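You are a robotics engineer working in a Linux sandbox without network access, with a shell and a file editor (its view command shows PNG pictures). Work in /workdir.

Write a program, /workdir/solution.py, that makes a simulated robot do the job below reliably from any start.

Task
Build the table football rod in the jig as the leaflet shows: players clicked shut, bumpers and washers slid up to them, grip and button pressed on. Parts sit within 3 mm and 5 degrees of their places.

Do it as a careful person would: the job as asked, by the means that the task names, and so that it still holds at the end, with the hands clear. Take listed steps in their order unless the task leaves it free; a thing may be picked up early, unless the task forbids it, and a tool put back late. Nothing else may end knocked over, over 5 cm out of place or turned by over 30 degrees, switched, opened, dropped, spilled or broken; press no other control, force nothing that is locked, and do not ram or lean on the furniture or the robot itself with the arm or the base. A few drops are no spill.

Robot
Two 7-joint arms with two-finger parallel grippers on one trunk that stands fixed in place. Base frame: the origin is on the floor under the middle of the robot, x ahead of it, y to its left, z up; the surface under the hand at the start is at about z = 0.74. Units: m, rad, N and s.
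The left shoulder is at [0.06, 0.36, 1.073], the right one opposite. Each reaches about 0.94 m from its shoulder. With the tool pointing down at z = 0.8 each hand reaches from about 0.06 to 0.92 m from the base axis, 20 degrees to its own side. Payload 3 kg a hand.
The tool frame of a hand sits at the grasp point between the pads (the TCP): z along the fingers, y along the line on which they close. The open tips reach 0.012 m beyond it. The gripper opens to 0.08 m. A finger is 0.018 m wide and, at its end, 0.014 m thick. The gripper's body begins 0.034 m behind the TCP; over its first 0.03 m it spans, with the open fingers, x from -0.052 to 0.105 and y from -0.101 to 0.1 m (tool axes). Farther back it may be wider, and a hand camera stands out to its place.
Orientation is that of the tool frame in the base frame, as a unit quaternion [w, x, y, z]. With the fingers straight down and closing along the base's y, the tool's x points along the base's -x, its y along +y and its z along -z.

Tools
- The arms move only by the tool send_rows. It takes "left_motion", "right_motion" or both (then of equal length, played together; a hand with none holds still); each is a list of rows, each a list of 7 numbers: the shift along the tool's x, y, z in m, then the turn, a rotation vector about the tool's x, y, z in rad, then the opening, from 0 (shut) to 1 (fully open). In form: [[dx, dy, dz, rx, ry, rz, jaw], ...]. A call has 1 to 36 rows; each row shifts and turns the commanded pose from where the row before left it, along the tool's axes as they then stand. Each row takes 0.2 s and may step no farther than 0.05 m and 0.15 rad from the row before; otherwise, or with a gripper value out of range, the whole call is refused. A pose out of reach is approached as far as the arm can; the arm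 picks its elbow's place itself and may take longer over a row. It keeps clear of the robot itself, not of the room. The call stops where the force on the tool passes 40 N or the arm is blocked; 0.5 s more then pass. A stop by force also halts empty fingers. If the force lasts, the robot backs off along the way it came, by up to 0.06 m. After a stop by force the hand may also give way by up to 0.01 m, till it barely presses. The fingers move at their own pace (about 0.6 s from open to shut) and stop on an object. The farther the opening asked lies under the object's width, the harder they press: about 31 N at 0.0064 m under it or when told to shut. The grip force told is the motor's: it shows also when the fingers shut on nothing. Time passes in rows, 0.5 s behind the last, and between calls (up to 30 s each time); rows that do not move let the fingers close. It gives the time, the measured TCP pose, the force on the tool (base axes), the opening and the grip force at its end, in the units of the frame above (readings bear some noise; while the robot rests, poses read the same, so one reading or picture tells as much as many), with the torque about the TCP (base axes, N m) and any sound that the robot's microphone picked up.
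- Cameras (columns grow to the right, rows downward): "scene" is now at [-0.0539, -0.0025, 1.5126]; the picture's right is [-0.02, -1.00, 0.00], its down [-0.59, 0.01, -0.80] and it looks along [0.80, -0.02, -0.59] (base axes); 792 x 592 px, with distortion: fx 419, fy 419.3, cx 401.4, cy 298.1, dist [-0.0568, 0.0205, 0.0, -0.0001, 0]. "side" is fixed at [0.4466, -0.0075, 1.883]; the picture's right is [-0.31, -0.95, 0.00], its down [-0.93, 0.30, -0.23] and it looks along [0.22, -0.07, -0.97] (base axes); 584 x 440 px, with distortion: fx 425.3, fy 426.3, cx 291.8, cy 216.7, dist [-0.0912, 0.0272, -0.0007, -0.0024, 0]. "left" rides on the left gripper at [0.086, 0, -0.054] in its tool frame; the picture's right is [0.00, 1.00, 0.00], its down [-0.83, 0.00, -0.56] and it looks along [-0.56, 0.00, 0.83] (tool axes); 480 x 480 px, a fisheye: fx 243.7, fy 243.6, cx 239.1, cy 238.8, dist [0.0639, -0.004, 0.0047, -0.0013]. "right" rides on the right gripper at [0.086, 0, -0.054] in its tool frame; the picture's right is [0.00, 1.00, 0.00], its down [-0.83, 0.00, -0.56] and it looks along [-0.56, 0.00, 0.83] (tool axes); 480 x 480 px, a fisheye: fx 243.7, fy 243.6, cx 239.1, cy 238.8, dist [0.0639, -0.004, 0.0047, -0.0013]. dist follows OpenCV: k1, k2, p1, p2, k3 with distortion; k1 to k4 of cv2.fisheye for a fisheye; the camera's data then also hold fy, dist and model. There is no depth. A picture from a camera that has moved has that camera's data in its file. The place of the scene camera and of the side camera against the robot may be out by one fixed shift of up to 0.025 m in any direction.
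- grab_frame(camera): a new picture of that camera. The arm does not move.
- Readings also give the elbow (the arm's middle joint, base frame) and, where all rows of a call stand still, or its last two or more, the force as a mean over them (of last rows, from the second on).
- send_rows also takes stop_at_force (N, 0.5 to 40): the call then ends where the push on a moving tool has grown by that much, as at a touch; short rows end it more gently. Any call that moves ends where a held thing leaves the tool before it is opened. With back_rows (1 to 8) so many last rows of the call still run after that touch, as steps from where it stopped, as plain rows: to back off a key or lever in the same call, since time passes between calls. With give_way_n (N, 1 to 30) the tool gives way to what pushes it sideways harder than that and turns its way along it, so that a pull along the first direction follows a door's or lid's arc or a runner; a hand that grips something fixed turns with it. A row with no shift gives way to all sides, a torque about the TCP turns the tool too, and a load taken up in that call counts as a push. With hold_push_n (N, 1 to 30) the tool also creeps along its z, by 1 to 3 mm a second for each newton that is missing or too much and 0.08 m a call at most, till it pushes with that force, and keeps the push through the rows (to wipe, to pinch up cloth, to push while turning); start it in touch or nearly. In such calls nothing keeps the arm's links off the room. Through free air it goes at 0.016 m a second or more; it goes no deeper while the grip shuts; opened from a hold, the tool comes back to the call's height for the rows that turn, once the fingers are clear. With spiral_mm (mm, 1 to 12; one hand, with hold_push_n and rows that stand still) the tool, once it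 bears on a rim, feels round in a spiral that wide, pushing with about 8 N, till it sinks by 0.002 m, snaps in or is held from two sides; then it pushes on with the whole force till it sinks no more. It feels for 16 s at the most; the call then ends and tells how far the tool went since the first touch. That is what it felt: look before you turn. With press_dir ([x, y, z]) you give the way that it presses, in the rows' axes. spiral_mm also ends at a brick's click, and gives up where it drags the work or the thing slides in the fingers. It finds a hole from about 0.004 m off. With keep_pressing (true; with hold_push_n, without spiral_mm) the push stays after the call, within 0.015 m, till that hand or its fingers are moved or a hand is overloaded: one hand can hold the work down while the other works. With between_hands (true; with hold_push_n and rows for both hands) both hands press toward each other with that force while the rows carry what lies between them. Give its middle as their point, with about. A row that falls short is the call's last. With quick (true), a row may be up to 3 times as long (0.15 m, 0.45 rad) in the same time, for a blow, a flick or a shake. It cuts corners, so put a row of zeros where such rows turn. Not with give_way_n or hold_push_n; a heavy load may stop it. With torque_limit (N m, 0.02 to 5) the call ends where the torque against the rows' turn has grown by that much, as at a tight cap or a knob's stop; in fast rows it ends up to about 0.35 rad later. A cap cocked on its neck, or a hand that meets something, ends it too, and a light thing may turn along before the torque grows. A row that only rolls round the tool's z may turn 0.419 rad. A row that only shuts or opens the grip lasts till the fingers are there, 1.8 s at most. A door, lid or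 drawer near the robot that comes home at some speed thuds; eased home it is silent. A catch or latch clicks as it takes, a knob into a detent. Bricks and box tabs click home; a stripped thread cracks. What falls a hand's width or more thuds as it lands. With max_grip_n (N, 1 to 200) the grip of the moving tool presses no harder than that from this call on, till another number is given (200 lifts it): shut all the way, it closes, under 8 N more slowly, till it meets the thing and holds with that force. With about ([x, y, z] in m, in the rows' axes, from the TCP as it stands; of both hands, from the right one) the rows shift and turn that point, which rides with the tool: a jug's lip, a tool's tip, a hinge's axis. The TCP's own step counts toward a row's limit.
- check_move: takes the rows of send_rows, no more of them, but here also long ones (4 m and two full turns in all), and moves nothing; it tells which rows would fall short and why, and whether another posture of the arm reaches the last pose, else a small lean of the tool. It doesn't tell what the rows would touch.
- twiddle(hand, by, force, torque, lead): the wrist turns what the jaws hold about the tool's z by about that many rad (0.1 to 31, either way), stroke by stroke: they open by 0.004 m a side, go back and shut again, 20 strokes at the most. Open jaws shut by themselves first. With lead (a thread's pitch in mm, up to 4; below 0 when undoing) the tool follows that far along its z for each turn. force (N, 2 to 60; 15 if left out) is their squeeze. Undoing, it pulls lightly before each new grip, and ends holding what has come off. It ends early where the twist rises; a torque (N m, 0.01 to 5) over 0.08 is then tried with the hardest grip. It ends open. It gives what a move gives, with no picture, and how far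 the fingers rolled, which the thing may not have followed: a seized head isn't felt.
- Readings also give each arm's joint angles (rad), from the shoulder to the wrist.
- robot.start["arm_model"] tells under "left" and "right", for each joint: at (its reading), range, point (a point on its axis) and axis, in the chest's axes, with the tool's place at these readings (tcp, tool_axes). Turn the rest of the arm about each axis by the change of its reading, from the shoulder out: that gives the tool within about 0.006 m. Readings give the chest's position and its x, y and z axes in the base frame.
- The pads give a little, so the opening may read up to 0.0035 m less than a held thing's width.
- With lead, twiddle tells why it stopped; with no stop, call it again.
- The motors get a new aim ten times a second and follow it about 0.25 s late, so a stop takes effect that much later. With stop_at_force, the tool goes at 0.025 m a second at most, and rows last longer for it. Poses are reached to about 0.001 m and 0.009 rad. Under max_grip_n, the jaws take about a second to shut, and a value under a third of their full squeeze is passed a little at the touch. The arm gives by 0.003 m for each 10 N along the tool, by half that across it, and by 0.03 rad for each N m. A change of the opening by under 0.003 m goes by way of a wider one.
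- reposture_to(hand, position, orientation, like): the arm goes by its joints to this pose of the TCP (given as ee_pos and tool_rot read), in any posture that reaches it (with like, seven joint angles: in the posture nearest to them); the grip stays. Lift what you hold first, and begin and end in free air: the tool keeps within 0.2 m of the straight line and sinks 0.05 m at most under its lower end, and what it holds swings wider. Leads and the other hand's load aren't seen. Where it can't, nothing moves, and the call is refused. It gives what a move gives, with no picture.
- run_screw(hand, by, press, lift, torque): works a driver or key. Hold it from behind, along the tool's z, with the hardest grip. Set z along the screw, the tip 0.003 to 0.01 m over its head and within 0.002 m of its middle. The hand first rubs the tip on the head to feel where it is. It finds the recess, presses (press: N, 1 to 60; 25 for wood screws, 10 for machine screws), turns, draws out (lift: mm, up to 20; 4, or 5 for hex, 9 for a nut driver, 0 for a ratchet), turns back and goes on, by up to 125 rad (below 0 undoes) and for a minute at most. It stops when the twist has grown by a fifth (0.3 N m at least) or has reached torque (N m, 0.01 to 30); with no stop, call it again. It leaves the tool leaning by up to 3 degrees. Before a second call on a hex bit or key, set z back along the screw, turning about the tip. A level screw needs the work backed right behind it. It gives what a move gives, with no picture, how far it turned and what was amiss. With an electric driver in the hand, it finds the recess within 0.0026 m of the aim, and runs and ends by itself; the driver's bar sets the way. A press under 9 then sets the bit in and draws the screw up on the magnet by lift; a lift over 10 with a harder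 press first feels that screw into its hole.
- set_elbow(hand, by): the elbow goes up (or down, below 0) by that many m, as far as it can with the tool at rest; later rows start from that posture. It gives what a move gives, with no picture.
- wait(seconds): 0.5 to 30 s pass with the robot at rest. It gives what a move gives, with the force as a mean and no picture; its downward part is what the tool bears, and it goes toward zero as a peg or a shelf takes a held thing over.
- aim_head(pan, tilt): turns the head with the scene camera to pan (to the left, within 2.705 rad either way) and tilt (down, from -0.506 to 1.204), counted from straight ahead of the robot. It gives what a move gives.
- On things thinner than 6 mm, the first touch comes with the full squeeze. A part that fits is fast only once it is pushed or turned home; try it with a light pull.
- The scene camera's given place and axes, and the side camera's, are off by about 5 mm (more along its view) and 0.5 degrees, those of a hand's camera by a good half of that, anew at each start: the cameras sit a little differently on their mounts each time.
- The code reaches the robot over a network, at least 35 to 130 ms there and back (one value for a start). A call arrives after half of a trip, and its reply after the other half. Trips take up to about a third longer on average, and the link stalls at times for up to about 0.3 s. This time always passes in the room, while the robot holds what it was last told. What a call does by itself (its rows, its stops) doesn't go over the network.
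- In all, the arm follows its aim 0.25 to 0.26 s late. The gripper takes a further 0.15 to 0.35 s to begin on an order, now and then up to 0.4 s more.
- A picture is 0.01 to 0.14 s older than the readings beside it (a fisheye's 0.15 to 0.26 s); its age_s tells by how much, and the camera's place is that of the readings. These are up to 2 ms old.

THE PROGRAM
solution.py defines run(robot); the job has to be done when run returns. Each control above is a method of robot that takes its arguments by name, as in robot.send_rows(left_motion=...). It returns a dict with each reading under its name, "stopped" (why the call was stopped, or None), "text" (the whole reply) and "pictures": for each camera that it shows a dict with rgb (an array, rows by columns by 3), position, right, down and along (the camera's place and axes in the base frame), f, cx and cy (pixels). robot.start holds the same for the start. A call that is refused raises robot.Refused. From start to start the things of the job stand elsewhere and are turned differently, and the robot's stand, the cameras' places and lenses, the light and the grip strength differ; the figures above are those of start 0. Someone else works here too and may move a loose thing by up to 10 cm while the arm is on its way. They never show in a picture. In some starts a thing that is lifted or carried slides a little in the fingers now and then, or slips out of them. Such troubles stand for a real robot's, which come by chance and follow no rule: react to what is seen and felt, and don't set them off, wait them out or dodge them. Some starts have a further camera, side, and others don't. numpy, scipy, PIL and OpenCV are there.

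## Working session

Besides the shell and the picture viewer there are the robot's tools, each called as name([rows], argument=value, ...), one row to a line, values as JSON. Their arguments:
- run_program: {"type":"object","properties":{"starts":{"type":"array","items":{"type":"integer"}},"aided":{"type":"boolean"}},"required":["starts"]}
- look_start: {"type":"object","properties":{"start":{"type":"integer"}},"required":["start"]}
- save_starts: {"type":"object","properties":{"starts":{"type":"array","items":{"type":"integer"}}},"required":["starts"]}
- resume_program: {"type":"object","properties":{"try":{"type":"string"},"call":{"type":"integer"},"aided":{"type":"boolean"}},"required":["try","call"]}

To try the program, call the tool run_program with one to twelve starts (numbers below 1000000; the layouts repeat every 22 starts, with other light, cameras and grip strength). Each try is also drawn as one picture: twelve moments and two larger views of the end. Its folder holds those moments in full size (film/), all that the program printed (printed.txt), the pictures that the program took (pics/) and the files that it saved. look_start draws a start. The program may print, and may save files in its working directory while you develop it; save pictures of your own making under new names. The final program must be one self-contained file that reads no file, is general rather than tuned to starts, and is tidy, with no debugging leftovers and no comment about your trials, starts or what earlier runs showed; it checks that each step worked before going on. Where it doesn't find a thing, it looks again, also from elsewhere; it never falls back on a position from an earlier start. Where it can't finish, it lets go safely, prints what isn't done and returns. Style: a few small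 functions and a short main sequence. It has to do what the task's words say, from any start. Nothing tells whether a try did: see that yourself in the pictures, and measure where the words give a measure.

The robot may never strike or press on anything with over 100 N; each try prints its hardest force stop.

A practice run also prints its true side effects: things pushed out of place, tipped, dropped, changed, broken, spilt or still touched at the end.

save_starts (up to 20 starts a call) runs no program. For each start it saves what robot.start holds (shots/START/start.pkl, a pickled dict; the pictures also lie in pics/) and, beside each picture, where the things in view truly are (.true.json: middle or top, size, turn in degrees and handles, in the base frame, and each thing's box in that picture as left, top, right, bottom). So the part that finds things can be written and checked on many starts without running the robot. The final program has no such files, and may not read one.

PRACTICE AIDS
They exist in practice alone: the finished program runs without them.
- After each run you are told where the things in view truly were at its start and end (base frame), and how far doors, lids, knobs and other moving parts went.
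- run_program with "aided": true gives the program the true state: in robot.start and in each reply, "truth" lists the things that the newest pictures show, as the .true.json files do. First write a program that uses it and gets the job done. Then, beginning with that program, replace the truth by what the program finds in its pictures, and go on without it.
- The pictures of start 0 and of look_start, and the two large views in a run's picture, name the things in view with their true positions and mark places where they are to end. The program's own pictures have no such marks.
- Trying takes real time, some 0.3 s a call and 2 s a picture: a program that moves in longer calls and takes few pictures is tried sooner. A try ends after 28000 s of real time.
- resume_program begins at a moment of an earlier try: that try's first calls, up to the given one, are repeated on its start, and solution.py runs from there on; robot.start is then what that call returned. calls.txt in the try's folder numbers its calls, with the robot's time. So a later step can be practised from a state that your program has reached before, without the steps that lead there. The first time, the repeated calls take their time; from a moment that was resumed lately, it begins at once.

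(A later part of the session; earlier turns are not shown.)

```bash
cd /workdir && cat src/c_search.py src/d_plan.py
```

```text
# ---------------------------------------------------------------- the kit

class Kind:
    """A sort of part. marks are (x, y, z, colour, weight); stances are its likely poses, the usual one first."""

    def __init__(self, name, outline, marks, low, high, stances, least):
        self.name, self.outline, self.marks, self.stances, self.least = name, outline, np.array(marks, float), stances, least
        self.low, self.high = np.array(low, float), np.array(high, float)

    def score(self, seen):
        """The weighted share of the marks that have their colours; seen gives the shade at each mark."""
        weights = self.marks[:, 4]
        return sum(weight * shade for weight, shade in zip(weights, seen)) / weights.clip(0).sum()

    def resembles(self, view, T):
        return self.score(view.shades_at(apply(T, self.marks[None, :, :3]))[self.marks[:, 3].astype(int), 0, range(len(self.marks))])


def lying(*heights):
    return [shift(z=z) for z in heights]


def flat(*heights):
    return [shift(z=z) @ spin(X, 90) for z in heights]


def ring_marks(colour, radius, *ys):
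    top = [(*ray * radius + Y * y, colour, 1) for ray in RAYS[3:15:3] for y in ys]
    return top + [(x, 0, 0, colour, -2 * len(ys)) for x in (-24, 24)]


BODY = [(-78, 0, 6, DARK, 2), (-62, 0, 3, RED, 1), (-50, 0, 3, RED, 1), (-34, -8, 6, WHITE, 1), (-34, 8, 6, WHITE, 1), (29, 0, 5, DARK, -1)]
CHEST = [(x, y, 6.4) for x in (-16, 11) for y in (-8, 0, 8)]
SHELL = (-86, -17, -6.5), (40, 17, 6.5), lying(6.5, 18.5, 46.5), 0.6
PEGGED = Kind('pegged shell', pegged_outline, BODY + [(*p, RED, 0.7) for p in CHEST], *SHELL)
STRIPED = Kind('striped shell', striped_outline, BODY + [(*p, RED, -0.5) for p in CHEST], *SHELL)
BUMPER = Kind('bumper', bumper_outline, ring_marks(DARK, 11, -7, 7), (-15, -12, -15), (15, 12, 15), lying(22.5, 15) + flat(12, 24), 0.55)
WASHER = Kind('washer', washer_outline, ring_marks(WHITE, 13, 0), (-15, -3.5, -15), (15, 3.5, 15), lying(22.5, 15) + flat(3.5, 15.5), 0.5)
GRIP = Kind('grip', grip_outline, ring_marks(BROWN, 10, -43, -14, 14, 43), (-14.5, -48, -14.5), (14.5, 48, 14.5),
            lying(22, 14.5), 0.45)
BUTTON = Kind('button', button_outline, ring_marks(RED, 10, -2, 2), (-13, -6, -13), (13, 14, 13),
              [T @ spin(X, 4) for T in lying(20.8, 13)] + flat(6, 18), 0.5)
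ROD = Kind('rod', rod_outline, [(x, y, 0, YELLOW, weight) for y in (-16, 0, 16) for x, weight in ((0, 1), (-12, -0.5), (12, -0.5))]
           + [(0, 32, 0, YELLOW, -1), (0, 50, 0, BLUE, -1), (0, 80, 0, BLUE, -1)], (-7, -25, -7), (7, 645, 7), lying(37, 53), 0.55)
JIG = Kind('jig', jig_outline, [(x, y + side, -13, DARK, weight) for y in (-170, 0, 170) for x, side, weight in
                                ((-70, 0, 1), (-10, -9, 1), (-10, 9, 1), (29, 0, 1), (-60, -14, -1), (-60, 14, -1), (-85, 0, -1))],
           (-100, -235, -53), (52, 235, -41), lying(53), 0.4)
SHELLS, RINGS, PRESSED = (PEGGED, STRIPED), (BUMPER, WASHER), (GRIP, BUTTON)
KIT = {PEGGED: 3, STRIPED: 3, ROD: 1, GRIP: 1, BUMPER: 2, WASHER: 2, BUTTON: 1}


# ---------------------------------------------------------------- finding things

CELL = 2
GRID = np.moveaxis(np.mgrid[-170:370:CELL, -360:360:CELL, 0:1], 0, -1)[:, :, 0]


def guesses(kind, view, stance, count=10):
    """The poses at which the colours in one picture suit a kind best."""
    marks = apply(stance, kind.marks[:, :3])
    middle = marks.mean(0)
    points = GRID + np.r_[view.camera[:2, 3], middle[2]]
    seen = [cv2.blur(shade, (2, 2)) for shade in view.shades_at(points).astype(np.float32)]
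    table = np.argwhere(cv2.blur(seen[BLUE], (5, 5)) > 0.9)[:, ::-1]
    if len(table) == 0:
        return
    table = cv2.fillConvexPoly(np.zeros(GRID.shape[:2], np.float32), cv2.convexHull(table), 1)
    turns = np.arange(0, 360, np.clip(400 / norm(marks - middle).max(), 2, 20).round())
    steps = np.round([apply(spin(Z, turn), marks - middle)[:, :2] / CELL for turn in turns]).astype(int)
    scores = np.array([kind.score(np.roll(seen[int(c)], -s, (0, 1)) for c, s in zip(kind.marks[:, 3], step)) for step in steps]) * table
    for _ in range(count):
        k, i, j = np.unravel_index(scores.argmax(), scores.shape)
        if scores[k, i, j] < 0.45:
            return
        yield pose(points[i, j], Z * turns[k]) @ pose(-middle) @ stance
        scores[abs(wrap(turns - turns[k])) < 35, max(i - 6, 0):i + 7, max(j - 6, 0):j + 7] = 0


def inside(kind, T, points, margin=0.0):
    local = apply(inv(T), points)
    return ((local > kind.low - margin) & (local < kind.high + margin)).all(-1)


def refit(kind, views, guess, slack, axes=np.eye(3)):
    """The best of several fits that begin round the guess."""
    offsets = [0 * Z] + [sign * slack[k] * axes[:, k] for k in range(3) for sign in (-1, 1) if slack[k] > 3]
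    fits = [fit(kind.outline, views, moved(guess, offset), slack, (5, 4, 3, 2), axes) for offset in offsets]
    T = max(fits, key=lambda f: f[1] - norm((f[0] - guess)[:3, 3]) / 200)[0]
    return fit(kind.outline, views, T, slack, (3, 2, 2), axes)


def verify(kind, views, guess):
    """How well the pictures bear out a part near this pose (0 if they do not), and its measured pose."""
    T, share = refit(kind, views, guess, [3, 5, 3, 0.3, 0.3, 5], spin(Z, heading(guess))[:3, :3])
    looks = [kind.resembles(view, T) for view in views if view.shows(T[:3, 3])] or [0]
    return (share + max(looks) + 0.05 * len(looks)) * (share > kind.least and np.mean(looks) > 0.4), T


def search(kind, views, table, count, known=()):
    """The poses of up to so many parts of a kind, apart from the known parts (kind, pose)."""
    found = []
    for stance in kind.stances:
        fits = []
        for view in views if len(found) < count else ():
            for guess in guesses(kind, view, shift(z=table) @ stance):
                ray = guess[:3, 3] + np.arange(-30, 31, 5)[:, None] * unit((view.camera - guess)[:3, 3])
                taken = any(inside(k, P, ray, 1).any() for k, P in known) or any(score and close(guess, P, 10, 20) for score, P in fits)
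                if guess[0, 3] < 960 and not taken:
                    T = fit(kind.outline, [view], guess, [5, 5, 0.1, 0.1, 0.1, 10], (5, 4, 3))[0]
                    if kind.resembles(view, T) > 0.55:
                        fits.append(verify(kind, views, T))
        for score, T in sorted(fits, key=lambda f: -f[0]):
            if score and len(found) < count and not any(inside(kind, P, T[:3, 3], 8) for P in found):
                found.append(T)
    return found


# ---------------------------------------------------------------- room for the gripper

FIXTURES = [((-100, -235, -53), (52, 235, -41)), ((-189, -200, -53), (-151, 200, -45)), ((82, -272, -53), (108, 272, -41)),
            *(((82, y - 10, -53), (108, y + 10, -14)) for y in (-256, 256)), *(((-92, y - 19, -53), (41, y + 19, -13)) for y in (-170, 0, 170))]


def patch(xs, ys, zs, spacing=4):
    """Points on a slope that spans xs and runs from (ys[0], zs[0]) to (ys[1], zs[1])."""
    count = int(np.hypot(ys[1] - ys[0], zs[1] - zs[0]) / spacing) + 2
    return np.array([(x, y, z) for x in np.linspace(*xs, int((xs[1] - xs[0]) / spacing) + 2)
                     for y, z in zip(np.linspace(*ys, count), np.linspace(*zs, count))])


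FINGER = np.vstack([patch((-9.5, 9.5), ys, zs) for ys, zs in (((0, 14), (12, 12)), ((14, 21), (12, -12)), ((21, 31), (-12, -28)))])
PALM = np.vstack([patch((-23, 23), (-102, 102), (-33, -33), 6), patch((-34, 34), (-102, 102), (-42, -42), 8),
                  patch((-54, 106), (-40, 40), (-43, -43), 8)])


@functools.lru_cache
def gripper(opening):
    """Points on the underside of the gripper, in the tool frame."""
    finger = FINGER + Y * opening / 2
    return np.vstack([finger, finger * [1, -1, 1], PALM])


def underside(kind, margin=0.0):
    (x0, y0, _), (x1, y1, _) = kind.low - margin, kind.high + margin
    return patch((x0, x1), (y0, y1), (kind.low[2],) * 2, 6)


class Relief:
    """The height of the table, the fixtures and some parts (kind, pose), with a margin round each."""

    def __init__(self, jig, parts):
        self.table = jig[2, 3] - 53
        self.heights = np.full((1200, 2400), self.table, np.float32)
        blocks = [(jig, low, high) for low, high in FIXTURES] + [(T, kind.low, kind.high) for kind, T in parts]
        for corners in sorted((apply(T, list(itertools.product(*zip(low, high)))) for T, low, high in blocks), key=lambda c: c[:, 2].max()):
            hull = cv2.convexHull(np.round(corners[:, 1::-1] + [1200, 0]).astype(np.int32))
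            cv2.fillConvexPoly(self.heights, hull, corners[:, 2].max())
            cv2.polylines(self.heights, [hull], True, corners[:, 2].max(), 2)

    def overlap(self, points):
        """By how much these points would have to rise to be clear."""
        x, y = np.clip(points[:, :2] + [0.5, 1200.5], 0, [1199, 2399]).astype(int).T
        return (self.heights[x, y] - points[:, 2]).max()

    def admits(self, arm, tool, opening):
        """Whether the arm reaches this pose and the gripper can come straight down to it."""
        return arm.stretch(tool) < 714 and self.overlap(apply(tool, gripper(opening))) < 0.5 and arm.reaches(tool)


# ---------------------------------------------------------------- ways to hold and move a part

Grasp = namedtuple('Grasp', 'cost tool width opening seats')
Hop = namedtuple('Hop', 'cost arm grasp start end')


def shell_grasps(seating):
    """Across the torso at the place that leaves room in the jig, or across another limb only to move the shell."""
    return [Grasp(cost + abs(tilt) / 10 + yaw / 180 + (16 - room) / 4, hand(x, 0, abs(tilt) / 6 - 5.2, yaw, tilt) @ shift(z=-12), width,
                  width + room, cost == 0)
            for cost, x, width in ((0, seating, 34), (3, -34, 28), (4, 6, 34), (6, -78, 22), (7, 29, 23))
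            for room in (16, 8) for yaw in (0, 180) for tilt in (0, 12, -12, 24, -24)]


def round_grasps(along, above, width):
    """Across the axis, high enough to keep the fingertips off the rails of the tray."""
    return [Grasp(2 * (yaw < 0) + abs(pitch) / 5, shift(y=along) @ spin(X, pitch) @ hand(0, 0, above, yaw), width, 46, True)
            for yaw in (90, -90) for pitch in (0, 7, -7)]


GRASPS = {PEGGED: shell_grasps(-12), STRIPED: shell_grasps(-19.5), BUMPER: round_grasps(0, 5.3, 30), WASHER: round_grasps(0, 5.3, 30),
          GRIP: round_grasps(15, 5.8, 29), BUTTON: round_grasps(-6.5, 7.5, 26)}
PRESSES = [Grasp(lean / 10, hand(-10, 0, 6.5 + lean / 6, yaw, lean) @ shift(z=-12), 0, 0, False) for lean in (0, 12, 24) for yaw in (0, 90, -90)]
ROLLS = [spin(Y, roll) for roll in (0, -5, 5, -9, 9, -14, 14, -20, 20)]


def holds(relief, ways, kind, path, turns=(0,)):
    """The hops, cheapest first, of those ways (arm, grasp) that have room all along a part's path. Round parts may be rolled."""
    rolls, found = ROLLS[:1] if kind in SHELLS else ROLLS, []
    for arm, grasp in ways:
        hops = []
        for (k, roll), turn in itertools.product(enumerate(rolls), turns):
            poses = [T @ spin(Z, turn) @ roll for T in path]
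            cost = grasp.cost + k / 4 + max(arm.stretch(poses[-1] @ grasp.tool) - 680, 0) / 15
            if all(cost < hop.cost for hop in hops) and all(relief.admits(arm, T @ grasp.tool, grasp.opening) for T in poses):
                hops = [Hop(cost, arm, grasp, poses[0], poses[-1])]
        found += hops
    return sorted(found, key=lambda hop: hop.cost)


def cheapest(takes, puts):
    """The best hop that takes a part and puts it down with one arm and one grasp, or None."""
    hops = [put._replace(cost=take.cost + put.cost, start=take.start) for take in takes for put in puts
            if take.arm is put.arm and take.grasp is put.grasp]
    return min(hops, key=lambda hop: hop.cost, default=None)


def free_spots(bench, relief, kind, T, goal):
    """Places on the bare table where a part could lie, as (detour, pose), the shortest detour first."""
    spots, foot = [], underside(kind, 10)
    for x, y, turn in itertools.product(range(535, 800, 10), range(-720, 721, 40), range(0, 360, 45)):
        spot = pose((x, y, relief.table - kind.low[2]), Z * turn)
        if relief.overlap(apply(spot, foot)) < 1 and bench.is_bare(apply(spot, foot)):
            spots.append((norm((spot - T)[:3, 3]) + norm((spot - goal)[:3, 3]), spot))
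    return sorted(spots, key=lambda spot: spot[0])


def relay(bench, relief, kind, takes, puts):
    """The best hop to a place on the table from which one of the hops puts can be made, or None."""
    best, ways = None, [(arm, hop.grasp) for arm in bench.arms for hops in (takes, puts) for hop in [h for h in hops if h.arm is arm][:4]]
    for detour, spot in free_spots(bench, relief, kind, takes[0].start, puts[0].end):
        if best and 2 * (takes[0].cost + puts[0].cost) + detour / 100 > best.cost:
            break
        there = holds(relief, ways, kind, [spot])
        first, second = cheapest(takes, there), cheapest(there, puts)
        if first and second and (not best or first.cost + second.cost + detour / 100 < best.cost):
            best = first._replace(cost=first.cost + second.cost + detour / 100)
    return best


def drag(bench, relief, kind, T):
    """A hop on which the shut fingers press on a shell and slide it to where it can be gripped, or None."""
    presses = [Grasp(0, inv(T) @ hand(*apply(T, (x, 0, 6.5 + lean / 5)), yaw, lean) @ shift(z=-12), 0, 0, False)
               for lean in (0, 12) for x in (-10, -34, 8) for yaw in (0, 90, -90, 45, -45)]
    body = underside(kind)[abs(underside(kind)[:, 1]) < 12]
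    for distance, turn in itertools.product(range(30, 181, 30), heading(T) + np.arange(0, 360, 15)):
        path = [moved(T, d * spin(Z, turn)[:3, 0]) for d in np.linspace(0, distance, 7)]
        if max(relief.overlap(apply(P, body)) for P in path[1:]) < 3 and bench.is_bare(apply(path[-1], body)):
            if any(hop.cost < 2 for hop in holds(relief, itertools.product(bench.arms, GRASPS[kind][:10]), kind, path[-1:])):
                for press, arm in itertools.product(presses, bench.arms):
                    if all(relief.admits(arm, P @ press.tool, 0) for P in path):
                        return Hop(0, arm, press, T, path[-1])
    return None


def route(bench, part, path, later=()):
    """The next hop that brings a part towards the path into its seat, and whether it is the last.

    later are parts (kind, pose) that will be in the way by the time it is seated.
    """
    kind, now, then = part.kind, bench.relief(part), bench.relief(part, later)
    ways, turns = list(itertools.product(bench.arms, GRASPS[kind])), (0, 180) if kind in RINGS else (0,)
    takes = holds(now, ways, kind, [part.pose], turns)
    puts = [hop for hop in holds(then, ways, kind, path) if hop.grasp.seats]
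    last = cheapest(holds(then, ways, kind, [part.pose], turns), puts)
    hop = last or (puts and relay(bench, then, kind, takes, puts) if takes else kind in SHELLS and drag(bench, now, kind, part.pose))
    if not hop:
        raise Trouble(f'there is no room to handle the {kind.name}')
    return hop, hop is last
```

```bash
cd /workdir && cat src/e_bench.py
```

```text
# ---------------------------------------------------------------- the bench

LOOKOUTS = [[(700, 170, 1000, 0), (700, 500, 1000, 0)], [(750, 100, 950, -150), (740, 420, 950, -150), (620, 40, 930, 0), (620, 330, 930, 0)]]
NEST_VIEWS = (0, 25, 0, 90), (50, 16, 15, 60), (-70, 0, -15, 60), (-130, 20, 20, 70), (-180, 5, 0, 50)


class Part:
    """A part as last seen. Once it is mounted it has a seat, and is neither searched for nor lifted again."""

    def __init__(self, kind, T):
        self.kind, self.pose, self.seat, self.snapped = kind, T, None, False


class Bench:
    """The arms, the jig and the parts."""

    def __init__(self, robot):
        self.arms = self.right, self.left = Arm(robot, 'right'), Arm(robot, 'left')
        self.jig, self.ready, self.parts, self.views, self.bare = None, False, [], [], None

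    def loose(self, kind):
        return [part for part in self.parts if part.kind is kind and part.seat is None]

    def mounted_at(self, seat):
        return next((part for part in self.parts if part.seat is seat), None)

    def others(self, part=None):
        lying = [p for p in self.parts if p is not part and all(p is not arm.load for arm in self.arms)]
        return [(p.kind, p.pose if p.seat is None else p.seat) for p in lying]

    def relief(self, without=None, later=()):
        return Relief(self.jig, [*self.others(without), *later])

    def is_bare(self, points):
        """Whether the last survey showed the table, or a shell lying on it, at all these points."""
        x, y = np.clip((points[:, :2] - [400, -900]) / 5 + 0.5, 0, [119, 359]).astype(int).T
        return self.bare[x, y].all()

    def rested(self, kind, T):
        """A measured pose, made exact where the part plainly lies in its usual way."""
        if kind is ROD and abs(wrap(heading(T) - heading(self.jig))) < 8:
            T = pose(T[:3, 3], Z * heading(self.jig))
        usual = pose((*T[:2, 3], self.jig[2, 3] - 53), Z * heading(T)) @ kind.stances[0]
        return usual if close(T, usual, 3.5, 3 if kind in SHELLS else 25) else T

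    def travel(self, goals):
        """Takes hands to their goals, high enough over everything, after parking the other hand."""
        for arm in self.arms:
            if arm not in goals and not close(arm.aim, parked(arm), 30, 30):
                self.glide({arm: parked(arm)})
        self.glide(goals)

    def glide(self, goals):
        rise = 0
        for arm, path in leg({arm: arm.aim for arm in goals}, goals, 15).items():
            if self.jig is not None and not close(raised(arm.aim, (goals[arm] - arm.aim)[2, 3]), goals[arm], 8, 8):
                points = np.vstack([gripper(arm.width), apply(arm.held, underside(arm.load.kind)) if arm.load else gripper(arm.opening)])
                rise = max(rise, self.relief().overlap(np.vstack([apply(T, points) for T in [arm.aim] + path])) + (15 if arm.load else 35))
        detour = [{arm: raised(arm.aim, rise) for arm in goals}, {arm: raised(goal, rise) for arm, goal in goals.items()}]
        go(*detour[:2 * int(rise > 0)], goals, rest=1)

    def look_round(self, lookouts):
        """Pictures of the table from both hands, which take turns in the middle."""
        views = []
        for pair in zip(lookouts, lookouts[::-1]):
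            self.travel({arm: hand(x, y * arm.side, z, yaw * arm.side) for arm, (x, y, z, yaw) in zip(self.arms, pair)})
            views += [View(arm) for arm in self.arms]
        return views

    def find_jig(self):
        """Finds the jig, and from close views of its nests also how the cameras sit on the hands."""
        for T in search(JIG, self.views, 740, 1):
            self.jig, views = pose(T[:3, 3], Z * heading(T)), []
            for arm, (yaw, lean, roll, back) in itertools.product(self.arms, NEST_VIEWS):
                nest = self.jig @ shift(-25, 170 * arm.side, -13) @ spin(X, roll * arm.side)
                self.travel({arm: nest @ hand(yaw=yaw * arm.side, lean=lean) @ shift(z=-back)})
                views.append(View(arm))
            self.jig, share = fit(jig_outline, views, self.jig, [10, 10, 10, 0.02, 0.02, 2], (12, 9, 6, 4, 3, 2, 2, 2), calibrate=self.arms)
            self.ready = share > 0.6

    def take_stock(self):
        """Finds the loose parts in the survey's pictures. A part that has not moved keeps its closer measurement."""
        def is_still_there(part):
            score, T = verify(part.kind, self.views, part.pose)
            return score and close(T, part.pose, 4, 5)

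        table = self.jig[2, 3] - 53
        self.parts = [part for part in self.parts if part.seat is not None or is_still_there(part)]
        for kind, count in KIT.items():
            missing = count - sum(part.kind is kind for part in self.parts)
            self.parts += [Part(kind, self.rested(kind, T)) for T in search(kind, self.views, table, missing, self.others())]
        cells = np.moveaxis(np.mgrid[400:1000:5, -900:900:5, table:table + 1], 0, -1)[:, :, 0]
        self.bare = np.any([view.shades_at(cells)[BLUE] > 0.3 for view in self.views]
                           + [inside(kind, T, cells, 15) for kind, T in self.others() if kind in SHELLS], 0)

    def survey(self):
        """Looks over the whole table, and again from elsewhere if the jig or a part is missing."""
        self.views = []
        for lookouts in LOOKOUTS:
            self.views += self.look_round(lookouts)
            if not self.ready:
                self.find_jig()
            if self.ready:
                self.take_stock()
            if len(self.parts) == sum(KIT.values()):
                return
        if not self.ready:
            raise Trouble('the jig is not to be seen')

    def locate(self, part, views):
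        """Measures a part in close pictures. Returns whether it showed in them."""
        kind, on_rod = part.kind, part.seat is not None and part.kind not in SHELLS
        tilt, least = 2 if kind in SHELLS else 0.3, kind.least * (0.7 if on_rod else 1)
        T, share = refit(kind, views, part.pose, [1, 5, 0.3, 0.3, 0.3, 1] if on_rod else [5, 5, 4, tilt, tilt, 0.05 if kind is ROD else 6])
        if share < least or fit(kind.outline, views[-1:], T, [0.1] * 6, (2,))[1] < 0.75 * least:
            return False
        part.pose = fit(kind.outline, views, self.rested(kind, T), [3, 3, 0.01, 0.01, 0.01, 0.01], (3, 2))[0]
        return True


def parked(arm):
    return hand(470, 460 * arm.side, 1000)
```

```bash
cd /workdir && cat src/f_job.py
```

```text
# ---------------------------------------------------------------- handling parts

def take(bench, part, tools, width):
    """Lowers the open hands to their tool poses, grips a part of this width and lifts it a little."""
    bench.travel({arm: raised(tool, 25) for arm, tool in tools.items()})
    creep(tools, -25 * Z, 6, 9, 3)
    if any((arm.pose - tool)[2, 3] > 3.5 for arm, tool in tools.items()):
        raise Trouble(f'the fingers met something on the way to the {part.kind.name}')
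    settle(tools, 0.8)
    set_jaws(tools, 0)
    if not all(-4 < arm.width - width < 0.8 for arm in tools):
        raise Trouble(f'the fingers did not close on the {part.kind.name}')
    for arm, tool in tools.items():
        centred = shift(y=-(inv(arm.pose) @ tool)[1, 3])
        arm.load, arm.held, arm.snapped = part, centred @ inv(arm.pose) @ part.pose, False
    go({arm: raised(arm.aim, 25) for arm in tools}, step=8, stop_at_force=20)


def slide(bench, part, hop):
    """Presses the shut fingers on a shell and draws it over the table."""
    arm, tool = hop.arm, hop.start @ hop.grasp.tool
    bench.travel({arm: raised(tool, 8)})
    move({arm: raised(tool, -4)}, step=2, stop_at_force=2)
    play(leg({arm: arm.aim}, {arm: moved(arm.aim, (hop.end - hop.start)[:3, 3])}, 6), hold_push_n=4, press_dir=(-arm.aim[2, :3]).tolist())
    part.pose = moved(part.pose, (arm.pose - tool)[:3, 3] * [1, 1, 0])
    go({arm: raised(arm.aim, 25)})


def measure_in_hand(arm):
    """Measures how the load sits in the fingers. What shows poorly is left to the sense of touch."""
    view, kind = View(arm), arm.load.kind
    slack = [4, 0.5, 4, 1, 5, 1] if kind in SHELLS or kind is ROD else [0.4, 0.5, 4, 0.3, 2 if kind is GRIP else 0.3, 0.3]
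    T, share = refit(kind, [view], view.tool @ arm.held, slack, view.tool[:3, :3])
    if share > 0.8 * kind.least:
        arm.held = inv(view.tool) @ T
    elif kind in SHELLS and fit(kind.outline, [view], view.tool @ arm.held, [0.5] * 6, (2,))[1] < 0.25:
        raise Trouble(f'the {kind.name} has slipped in the fingers')


def lower(arms, goal):
    """Lowers the load to a pose until it bears. Returns how far above that pose it stopped."""
    tools = {arm: goal @ inv(arm.held) for arm in arms}
    go({arm: raised(tool, 16) for arm, tool in tools.items()}, step=10)
    creep({arm: raised(tool, -4) for arm, tool in tools.items()}, -20 * Z, 5, 5, 2)
    return max((arm.pose - tool)[2, 3] for arm, tool in tools.items())


def let_go(arms, opening):
    """Opens the fingers and lifts them clear."""
    for arm in arms:
        if arm.load:
            arm.load.pose, arm.load = arm.pose @ arm.held, None
    set_jaws(arms, opening)
    go({arm: raised(arm.aim, 25) for arm in arms}, step=10, rest=1)


def advance(bench, part, path, later=()):
    """Closes in on a part, looking and planning anew on the way, and makes its next hop.

    A hop to a place on the table is completed. The last hop is returned with the part still in the hand.
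    """
    views = []
    for height in 70, 25:
        hop, last = route(bench, part, path, later)
        hop.arm.opening = hop.grasp.opening
        bench.travel({hop.arm: raised(hop.start @ hop.grasp.tool, height)})
        views.append(View(hop.arm))
        if not bench.locate(part, views):
            raise Trouble(f'the {part.kind.name} is not where it was')
    hop, last = route(bench, part, path, later)
    hop.arm.opening, part.pose = hop.grasp.opening, hop.start
    if last and later:
        return hop
    if not hop.grasp.width:
        return slide(bench, part, hop)
    take(bench, part, {hop.arm: hop.start @ hop.grasp.tool}, hop.grasp.width)
    if last:
        return hop
    bench.travel({hop.arm: raised(hop.end @ inv(hop.arm.held), 30)})
    measure_in_hand(hop.arm)
    if lower([hop.arm], hop.end) > 6:
        raise Trouble(f'something is in the way of the {part.kind.name}')
    let_go([hop.arm], hop.grasp.opening)
    part.pose = bench.rested(part.kind, part.pose)
    return None


def handiest(bench, kind, path):
    """The loose part of a kind that is easiest to bring to a seat."""
    def effort(part):
        try:
            hop, last = route(bench, part, path)
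        except Trouble:
            return np.inf
        return hop.cost + 10 * (not last) + norm((part.pose - path[-1])[:3, 3]) / 100

    if not bench.loose(kind):
        raise Trouble(f'no {kind.name} is to be seen')
    return min(bench.loose(kind), key=effort)


def fetch(bench, part, path):
    """Gets a part into a hand that can take it along the path into its seat."""
    for _ in range(5):
        hop = advance(bench, part, path)
        if hop:
            return hop
    raise Trouble(f'the {part.kind.name} cannot be gripped properly')


def is_seated(bench, arm, part, seat):
    """Looks at a part from where the hand is and from higher up. Returns whether it shows close to its seat."""
    views = [View(arm)]
    go({arm: raised(arm.aim, 35)}, rest=1)
    part.pose = seat
    return bench.locate(part, views + [View(arm)]) and close(part.pose, seat, 3 if part.seat is None else 8, 3.5)


def recover(bench):
    """Puts down what is still held, near where it was taken, and lifts the hands clear."""
    carriers = [arm for arm in bench.arms if arm.load and arm.width > 5]
    if carriers:
        goal = carriers[0].load.pose
        try:
            if not close(carriers[0].pose @ carriers[0].held, goal, 6, 10):
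                bench.travel({arm: raised(goal @ inv(arm.held), 25) for arm in carriers})
                lower(carriers, goal)
        except Trouble as trouble:
            print(f'While putting the {carriers[0].load.kind.name} back: {trouble}')
    for arm in bench.arms:
        arm.opening, arm.load = max(arm.opening, min(arm.width + 14, 80)), None
    play({arm: [arm.aim] * 6 for arm in bench.arms})
    move({arm: raised(arm.aim, max(950 - arm.aim[2, 3], 0)) for arm in bench.arms}, step=15)


# ---------------------------------------------------------------- the leaflet's steps

FEELERS = (0, 0), (0, 1.5), (0, -1.5), (1.5, 0), (-1.5, 0), (0, 3.5), (0, -3.5), (2, 2), (-2, -2), (2, -2), (-2, 2)


def touch(bench, kind, grasps, path):
    """The best hop on which the fingers follow a mounted part along a path."""
    hops = holds(Relief(bench.jig, []), itertools.product(bench.arms, grasps), kind, path)
    if not hops:
        raise Trouble(f'the {kind.name} is out of reach')
    return hops[0]


def lay_in(bench, kind, seat):
    """Fetches a shell and lowers it into its seat, feeling round for the way in if it sticks."""
    part = handiest(bench, kind, [seat])
    hop = fetch(bench, part, [seat])
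    arm = hop.arm
    bench.travel({arm: raised(seat @ inv(arm.held), 30)})
    measure_in_hand(arm)
    if not bench.relief().admits(arm, raised(seat, 2) @ inv(arm.held), hop.grasp.opening):
        raise Trouble(f'the {kind.name} has slid too far in the fingers')
    if lower([arm], seat) > 2 or kind is STRIPED and not arm.snapped:
        play({arm: [arm.aim] * 3}, hold_push_n=10 if kind is STRIPED else 4, spiral_mm=3, press_dir=(-arm.aim[2, :3]).tolist())
    part.seat, part.snapped = seat if arm.snapped else None, arm.snapped
    let_go([arm], hop.grasp.opening)
    if not is_seated(bench, arm, part, seat) and not arm.snapped:
        raise Trouble(f'the {kind.name} has not gone home')
    part.seat = seat
    return part


def press_shut(bench, part):
    """Presses on the chest of a striped shell with the shut fingertips."""
    _, arm, press, seat, _ = touch(bench, STRIPED, PRESSES, [part.seat])
    arm.opening = 50
    bench.travel({arm: raised(seat @ press.tool, 25)})
    if not is_seated(bench, arm, part, seat):
        part.seat = None
        raise Trouble('a striped shell has come off')
    set_jaws([arm], 0)
    go({arm: raised(seat @ press.tool, 8)}, step=15)
    part.snapped = creep({arm: raised(seat @ press.tool, -8)}, -16 * Z, 12, 8, 2) and (arm.pose - seat @ press.tool)[2, 3] < 2
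    go({arm: raised(arm.aim, 25)})
    if not part.snapped:
        raise Trouble('a player does not shut')


def seat_shell(bench, kind, seat):
    """Lays a pegged shell into its nest, or snaps a striped one onto it."""
    part = bench.mounted_at(seat) or lay_in(bench, kind, seat)
    if kind is STRIPED and not part.snapped:
        press_shut(bench, part)


def clear_rod_ends(bench, seats):
    """Moves striped shells out of places where the gripper will have no room once the rod is in."""
    later = [(ROD, rod_seat(bench))] + [(STRIPED, raised(seat, -13)) for seat in seats]
    for part in bench.loose(STRIPED):
        for _ in range(4):
            if not route(bench, part, seats[1:2], later)[1]:
                advance(bench, part, seats[1:2], later)


def rod_seat(bench):
    return bench.jig @ shift(y=-345)


def rod_grasp(bench, arm, rod):
    """The most upright way for an arm to hold its end of the rod, at both ends of the rod's way."""
    relief = bench.relief(rod)
    for lean, pitch in sorted(itertools.product(range(10, 40, 5), (0, 10, 20)), key=sum):
        grasp = shift(y=327 + 302 * arm.side) @ spin(Y, -lean) @ spin(X, -pitch * arm.side) @ hand(0, 0, 2, -90 * arm.side)
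        if all(relief.admits(arm, T @ grasp, 30) for T in (rod.pose, rod_seat(bench))):
            return grasp
    raise Trouble('there is no room to grip the rod')


def seat_rod(bench):
    """Lifts the rod with both hands and lays it into the shells, the pegs in its holes."""
    if not bench.loose(ROD):
        raise Trouble('the rod is not to be seen')
    rod, seat, arms, views = bench.loose(ROD)[0], rod_seat(bench), bench.arms, []
    grasps = {arm: rod_grasp(bench, arm, rod) for arm in arms}
    bench.right.opening = bench.left.opening = 30
    for height in 70, 25:
        bench.travel({arm: raised(rod.pose @ grasps[arm], height) for arm in arms})
        views.append(View(bench.right))
        if not bench.locate(rod, views):
            raise Trouble('the rod is not where it was')
    take(bench, rod, {arm: rod.pose @ grasps[arm] for arm in arms}, 14)
    bench.travel({arm: raised(seat @ inv(arm.held), 25) for arm in arms})
    taken = bench.right.held
    measure_in_hand(bench.right)
    slid = shift(y=(inv(taken) @ bench.right.held)[1, 3])
    bench.right.held, bench.left.held = taken @ slid, bench.left.held @ slid
    if lower(arms, seat) > 2.5:
        raise Trouble('the pegs have not found the holes in the rod')
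    let_go(arms, 30)
    if not is_seated(bench, bench.right, rod, seat):
        raise Trouble('the rod does not lie in the shells')
    rod.seat = seat


def thread(arm, entry, depth):
    """Feels for the rod's end with the load, and slides it on until it snaps or is so far past the entry. Returns whether it did."""
    for x, z in FEELERS:
        line = entry @ shift(x, 0, z)
        move({arm: line @ shift(y=-4) @ inv(arm.held)}, step=4, stop_at_force=8)
        creep({arm: line @ shift(y=depth) @ inv(arm.held)}, (depth + 4) * line[:3, 1], 8)
        if arm.snapped or arm.width < 5 or (inv(entry) @ arm.pose @ arm.held)[1, 3] > depth - 4:
            return arm.snapped or arm.width > 5
    move({arm: entry @ shift(y=-4) @ inv(arm.held)}, step=4, stop_at_force=8)
    return False


def put_on(bench, kind, entry, seat):
    """Fetches a round part and puts it onto the rod: a ring only just over the end, the grip and the button all the way."""
    depth = norm((seat - entry)[:3, 3]) + 5 if kind in PRESSED else 16 + 2 * kind.high[1]
    path = [entry, entry @ shift(y=depth)]
    part = handiest(bench, kind, path)
    hop = fetch(bench, part, path)
    arm, rolled = hop.arm, hop.end @ shift(y=-depth)
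    for _ in range(2):
        bench.travel({arm: moved(rolled @ shift(y=-12), -30 * X) @ inv(arm.held)})
        measure_in_hand(arm)
        if thread(arm, rolled, depth):
            part.seat = seat
            let_go([arm], 46)
            part.snapped = arm.snapped
            return part
        if arm.width < 5:
            break
    raise Trouble(f'the {kind.name} does not go onto the rod')


def shortfall(part):
    """How far a round part on the rod is from its seat."""
    return -(inv(part.seat) @ part.pose)[1, 3]


def fork(bench, part):
    """The hop on which the fingers, forked round the rod, come up behind a round part and follow it to its seat."""
    grasp = Grasp(0, shift(y=part.kind.low[1] - 9.5) @ hand(0, 0, 4, 90), 0, 10 if part.kind is BUTTON else 20, False)
    return touch(bench, part.kind, [grasp], [part.seat @ shift(y=-max(shortfall(part), 0) - 8), part.seat])


def push_home(bench, part, beyond):
    """Pushes a round part along the rod, slowly at the last, until it bears or is so far beyond its seat."""
    _, arm, grasp, start, end = fork(bench, part)
    arm.opening, arm.snapped, way = grasp.opening + 12, False, end[:3, 1]
    near, goal = end @ shift(y=-8) @ grasp.tool, end @ shift(y=beyond) @ grasp.tool
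    bench.travel({arm: raised(start @ grasp.tool, 25)})
    if creep({arm: start @ grasp.tool}, -25 * Z, 5, 13, 4):
        raise Trouble(f'the fingers met something behind the {part.kind.name}')
    set_jaws([arm], grasp.opening)
    if not (creep({arm: near}, (near - start @ grasp.tool)[:3, 3], 8, 20, 4) or creep({arm: goal}, (8 + beyond) * way, 8)):
        settle({arm: goal})
    part.pose, part.snapped = arm.pose @ inv(grasp.tool), part.snapped or arm.snapped
    go({arm: moved(arm.aim, -5 * way)}, step=5)
    let_go([arm], 46)


def seat_round(bench, kind, seat, lead):
    """Puts a bumper, a washer, the grip or the button on from a place lead mm before its seat, and sees it home."""
    entry = seat @ shift(y=-lead)
    part = bench.mounted_at(seat) or put_on(bench, kind, entry, seat)
    if shortfall(part) > 4 or kind in PRESSED and not part.snapped:
        push_home(bench, part, 9 * (kind in PRESSED))
    for tolerance in 1, 1.5, 2, 2.5:
        hop = fork(bench, part)
        hop.arm.opening = 46
        bench.travel({hop.arm: raised(hop.end @ hop.grasp.tool, 25)})
        if not is_seated(bench, hop.arm, part, seat):
            part.pose = entry
            push_home(bench, part, 9)
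            if shortfall(part) < -6:
                part.seat = None
                raise Trouble(f'the {kind.name} is not on the rod')
        if shortfall(part) < tolerance:
            return
        push_home(bench, part, 0)
    raise Trouble(f'the {kind.name} does not go home')


def leaflet(bench):
    """The steps in their order, as (what, function, arguments)."""
    nests = {'right': -170, 'middle': 0, 'left': 170}
    ends = {'right': (bench.jig, 370), 'left': (bench.jig @ spin(Z, 180), 300)}
    tops = {name: bench.jig @ shift(0, y, 6.5) for name, y in nests.items()}
    rings = [(f'{name} {kind.name}', seat_round, kind, end @ shift(0, -place, -0.6), length - place + kind.high[1] + 8)
             for kind, place in ((BUMPER, 199), (WASHER, 214.5)) for name, (end, length) in ends.items()]
    return [*((f'{name} pegged shell', seat_shell, PEGGED, raised(top, -13)) for name, top in tops.items()),
            ('room for the rod', clear_rod_ends, list(tops.values())), ('rod', seat_rod),
            *((f'{name} striped shell', seat_shell, STRIPED, top) for name, top in tops.items()), *rings,
            ('grip', seat_round, GRIP, bench.jig @ shift(y=-373), 53), ('button', seat_round, BUTTON, bench.jig @ shift(y=-427), 16),
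            *((f'last check of the {what}', *step) for what, *step in rings[:1:-1])]


def persist(bench, what, step, *arguments):
    """Does a step. After a trouble it frees the hands, looks over the table and tries again."""
    for attempt in range(6):
        try:
            if attempt:
                bench.survey()
            step(bench, *arguments)
            return True
        except (Trouble, bench.right.robot.Refused) as trouble:
            print(f'{what}: {trouble}')
            recover(bench)
    return False


def have_sprung(bench):
    """Whether something was heard to pop open since the last call. No player counts as shut after that."""
    popped = any(arm.popped for arm in bench.arms)
    bench.right.popped = bench.left.popped = False
    for part in bench.parts:
        part.snapped &= not (popped and part.kind is STRIPED)
    return popped


def build(bench):
    """Works through the leaflet. Returns the steps that are not done."""
    steps = leaflet(bench)
    players = [step for step in steps if step[2:3] == (STRIPED,)]
    while steps and persist(bench, *steps[0]):
        steps = (players if have_sprung(bench) else []) + steps[1:]
    return [step[0] for step in steps]


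def run(robot):
    bench = Bench(robot)
    undone = build(bench) if persist(bench, 'survey', Bench.survey) else ['every step']
    persist(bench, 'parking', Bench.travel, {arm: parked(arm) for arm in bench.arms})
    print('Not done: ' + ', '.join(undone) if undone else 'The rod is built.')
```

```bash
cd /workdir && cat dev/log.py dev/build.sh dev/show.sh dev/sum.py dev/rep.py dev/t14.py dev/t12.py dev/t13.py; ls runs | tail -20
```

```text
# ---- debug layer (not part of the final program)
import pickle, time as _time
np.set_printoptions(precision=1, suppress=True, linewidth=200)
DBG = False
_views, _log, _calls, _t0 = [0], open('log.txt', 'w'), [0], _time.time()
def vec(T): return np.r_[T[:3, 3], turn_of(T)]
def log(*a): print(*a, file=_log, flush=True)
_print = print
def print(*a, **k):
    _print(*a, **k)
    if 'file' not in k: log('##', *a)
_view_init = View.__init__
class _Cam:
    def __init__(self, robot): self.robot = robot
    def grab_frame(self, camera):
        self.reply = self.robot.grab_frame(camera=camera); return self.reply
_truth = [None]
def _logged_view(self, arm):
    robot = arm.robot; arm.robot = cam = _Cam(robot)
    _view_init(self, arm); arm.robot = robot; _calls[0] += 1
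    pic = dict(cam.reply['pictures'][arm.name])
    for k in (arm.name + '_ee_pos', arm.name + '_tool_rot', arm.name + '_width'): pic[k] = arm.reply[k]
    pic['truth'], pic['hand'], pic['mount'], pic['held'] = cam.reply.get('truth'), arm.name, arm.mount, arm.held
    self.name, self.truth = f'v{_views[0]:03d}', pic['truth']; _views[0] += 1
    pic['rgb'] = cv2.imencode('.png', np.asarray(pic['rgb']))[1]
    pickle.dump(pic, open(self.name + '.pkl', 'wb'))
View.__init__ = _logged_view
_play = play
def play(paths, **o):
    cut = _play(paths, **o); _calls[0] += (len(next(iter(paths.values()))) + 35) // 36
    for a in paths:
        heard = a.reply['text'].partition('heard:')[2].split('\n')[0]
        if cut or heard or 'hold_push_n' in o:
            log(f'   c{_calls[0]} t{a.reply["time_s"]:.0f}', a.name[0], a.pose[:3, 3], f'w{a.width:.1f} F', a.force, {k[:6]: v for k, v in o.items() if k != 'press_dir'}, ('STOP' if 'as much as was asked' in cut else cut[:260]) if cut else '', heard[:60])
    return cut
def _err(kind, T, view):
    if not view.truth: return ''
    c = apply(T, (kind.low + kind.high) / 2); m = [t for t in view.truth if kind.name.split()[0] in t['name']]
    if not m: return 'no truth'
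    m = min(m, key=lambda t: norm(np.array(t['centre']) * 1000 - c)); e = c - np.array(m['centre']) * 1000; e[2] += 2.5 * (kind is PEGGED)
    return f'err {e} ' + (f'{wrap(heading(T) - m["yaw"] - 90):.1f}' if kind in SHELLS else '') + f' tilt {m.get("tilt")}'
_refit, _search, _in_search = refit, search, [0]
def refit(kind, views, guess, slack, axes=np.eye(3)):
    T, q = _refit(kind, views, guess, slack, axes)
    if not _in_search[0]:
        log('  fit', kind.name[:6], [v.name for v in views], f'q{q:.2f}', T[:3, 3], 'd', np.r_[(T - guess)[:3, 3] @ axes, turn_of(T @ inv(guess)) @ axes], _err(kind, T, views[-1]))
        pickle.dump((kind.name, [v.name for v in views], guess, slack, axes, T, q), open('fits.pkl', 'ab'))
    return T, q
def search(kind, views, table, count, known=()):
    _in_search[0] = 1; F = _search(kind, views, table, count, known); _in_search[0] = 0
    if count: log('  search', kind.name[:6], views[0].name, len(views), len(F), '/', count, *[np.r_[T[:3, 3], heading(T)].round() for T in F])
    return F
_verify = verify
def verify(*a):
    was = _in_search[0]; _in_search[0] = 1; r = _verify(*a); _in_search[0] = was; return r
_route, _last = route, [None]
def route(bench, part, path, later=()):
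    hop, last = _route(bench, part, path, later); _last[0] = hop, last; return hop, last
def _wrap(name, before=None, after=None):
    f = globals()[name]
    def g(*a, **k):
        if before: before(*a, **k)
        r = f(*a, **k)
        if after: after(r, *a, **k)
        return r
    globals()[name] = g
def _hop(*a):
    if _last[0]:
        h, last = _last[0]; log('  hop', h.arm.name, 'last' if last else 'via', f'cost {h.cost:.1f} open {h.grasp.opening}', h.arm.split(h.start @ h.grasp.tool).round(), '->', h.arm.split(h.end @ h.grasp.tool).round())
_wrap('take', _hop); _wrap('slide', _hop)
_wrap('thread', None, lambda r, a, e, d: log(f'  thread {r}', (inv(e) @ a.pose @ a.held)[:3, 3], f'of {d:.1f}'))
_wrap('creep', None, lambda r, g, way, *a: [log(f'   creep c{_calls[0]}', arm.name[0], way, r, 'off', (arm.pose - T)[:3, 3], f'w{arm.width:.1f} F', arm.force) for arm, T in g.items()])
_wrap('lower', None, lambda r, *a: log(f'  gap {r:.1f}'))
_wrap('persist', lambda b, what, *a: log(f'== {what} (call {_calls[0]}, real {_time.time() - _t0:.0f}s)'))
_wrap('leaflet', lambda b: (log('jig', vec(b.jig), *[vec(inv(CAMERA) @ a.mount) for a in b.arms]), pickle.dump((b.jig, {a.name: a.mount for a in b.arms}), open('cal.pkl', 'wb'))))
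_dumps = [0]
def _dump(b, *a):
    pickle.dump(([(p.kind.name, p.pose, p.seat) for p in b.parts], b.bare, [v.name for v in b.views]), open(f'state{_dumps[0]}.pkl', 'wb')); log(f'  state{_dumps[0]}'); _dumps[0] += 1
_wrap('recover', _dump)
#!/bin/sh
cd /workdir; cat src/[a-z]_*.py dev/log.py > solution.py; python3 -m pyflakes solution.py 2>/dev/null; python3 -c "import ast;ast.parse(open('solution.py').read())"
#!/bin/sh
# show.sh run "step" nlines
sed -n "/== $2/,\$p" /workdir/runs/$1/log.txt | grep -v "search.* \([0-9]\) / \1" | sed "s/stopped in row [0-9]* (\w* hand): //; s/; the commanded.*goal//; s/the commanded pose is now the measured one//; s/ tilt 90//; s/it sank and bears again, or is held from two sides/SANK/; s/'//g; s/  */ /g; s/\[ /[/g" | cut -c1-${4:-170} | head -${3:-20}
# short summary of runs: python sum.py 020
import sys,glob,re,pickle,numpy as np
for d in sorted(glob.glob(f'/workdir/runs/{sys.argv[1]}_*')):
    L=open(d+'/log.txt').read().split('\n'); out=[]; step=''
    for l in L:
        if l.startswith('=='): step=l[3:].split(' (')[0]; real=l.split('real ')[1][:-1]
        m=re.match(r"  fit (\w+) \['v\d+'\] q(\S+) .*? d \[(.*?)\]",l)
        if m and 'last_lift' in dir() and last_lift:
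            d6=np.array(m[3].split(),float); last_lift=False
            if abs(d6[:3]).max()>2.2 or abs(d6[4])>3.6: out.append(f'{step}: SLID {d6[[0,2,4]]} q{m[2]}')
        if "{'stop_a': 20}" in l and ' w1' not in l[:60]: last_lift=True
        if 'thud' in l or 'left the tool' in l: out.append(f'{step}: DROP {l.split()[0]}')
        if '40 N' in l and l.startswith('   c'): out.append(f'{step}: 40N {l.split()[0]}')
    print(d[14:],real,'|',' | '.join(out))
def rep(f,*pairs):
    s=open('/workdir/'+f).read()
    for a,b in pairs:
        assert s.count(a)==1,(f,a,s.count(a)); s=s.replace(a,b)
    open('/workdir/'+f,'w').write(s)
def between(f,a,b):
    s=open('/workdir/'+f).read(); i=s.index(a); return s[i:s.index(b,i)] if b else s[i:]
# offline survey test on logged runs: python t14.py run:first_view[:count] ...
exec(open('/workdir/dev/t13.py').read().split("if __name__=='__main__':\n    ims")[0])
import time
for a in sys.argv[1:]:
    run,k,*n=a.split(':'); J=usecal(run); views=news(run,range(int(k),int(k)+int(n[0] if n else 4))); t=time.time()
    b=Bench.__new__(Bench); b.arms=b.right,b.left=ARMS['right'],ARMS['left']; b.jig=J; b.parts=[]; b.views=views
    b.take_stock()
    views[-1].truth=truth_of(views)
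    print(a,len(b.parts),round(time.time()-t),' '.join(f'{p.kind.name[:2]}{norm(err(p.kind,p.pose,views[-1])):.1f}' for p in b.parts))
exec(open('/workdir/dev/off.py').read())
def fits(run):
    out=[]; f=open(f'/workdir/runs/{run}/fits.pkl','rb')
    while True:
        try: out.append(pickle.load(f))
        except EOFError: return out
def usecal(run):
    J,m=pickle.load(open(f'/workdir/runs/{run}/cal.pkl','rb'))
    for h in m: ARMS[h].mount=m[h]
    return J
KINDS={k.name:k for k in list(KIT)+[JIG]}
if __name__=='__main__':
    run=sys.argv[1]; usecal(run); ims=[]
    for name,vs,guess,slack,axes,T,q in fits(run):
        if vs[-1][1:] in sys.argv[2:] : ims.append(draw(new(f'{run}/{vs[-1]}'),KINDS[name].outline,T,size=420,pad=30))
    tile(ims,3)
# re-run logged fits offline: python t13.py kind run...
exec(open('/workdir/dev/t12.py').read().split("if __name__")[0])
def err(kind,T,view):
    c=apply(T,(kind.low+kind.high)/2); m=[t for t in view.truth or [] if kind.name.split()[0] in t['name']]
    if not m: return np.full(3,np.nan)
    m=min(m,key=lambda t:norm(np.array(t['centre'])*1000-c)); e=c-np.array(m['centre'])*1000; e[2]+=2.5*(kind is PEGGED); return e
def cases(word,runs):
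    for run in runs:
        J=usecal(run)
        for name,vs,guess,slack,axes,T,q in fits(run):
            if word in name:
                yield run,KINDS[name],[new(f'{run}/{v}') for v in vs],guess,slack,axes,T,q,('hand' if slack[1]==0.5 else 'seat' if guess[2,3]>783 else 'table')
if __name__=='__main__':
    ims=[]
    for run,kind,vs,guess,slack,axes,T0,q0,ctx in cases(sys.argv[1],sys.argv[2:]):
        T,q=refit(kind,vs,guess,slack,axes)
        print(vs[-1].name[-12:],ctx,len(vs),f'{q0:.2f} -> {q:.2f}',err(kind,T0,vs[-1]).round(1),err(kind,T,vs[-1]).round(1))
        ims.append(draw(vs[-1],kind.outline,T,size=260,pad=15))
    tile(ims[:24],6)
018_start14
018_start2
018_start9
019_start0
019_start14
019_start2
019_start9
020_start0
020_start14
020_start3
020_start4
020_start5
020_start6
020_start8
020_start9
021_start14
022_start3
022_start4
022_start5
022_start8
```

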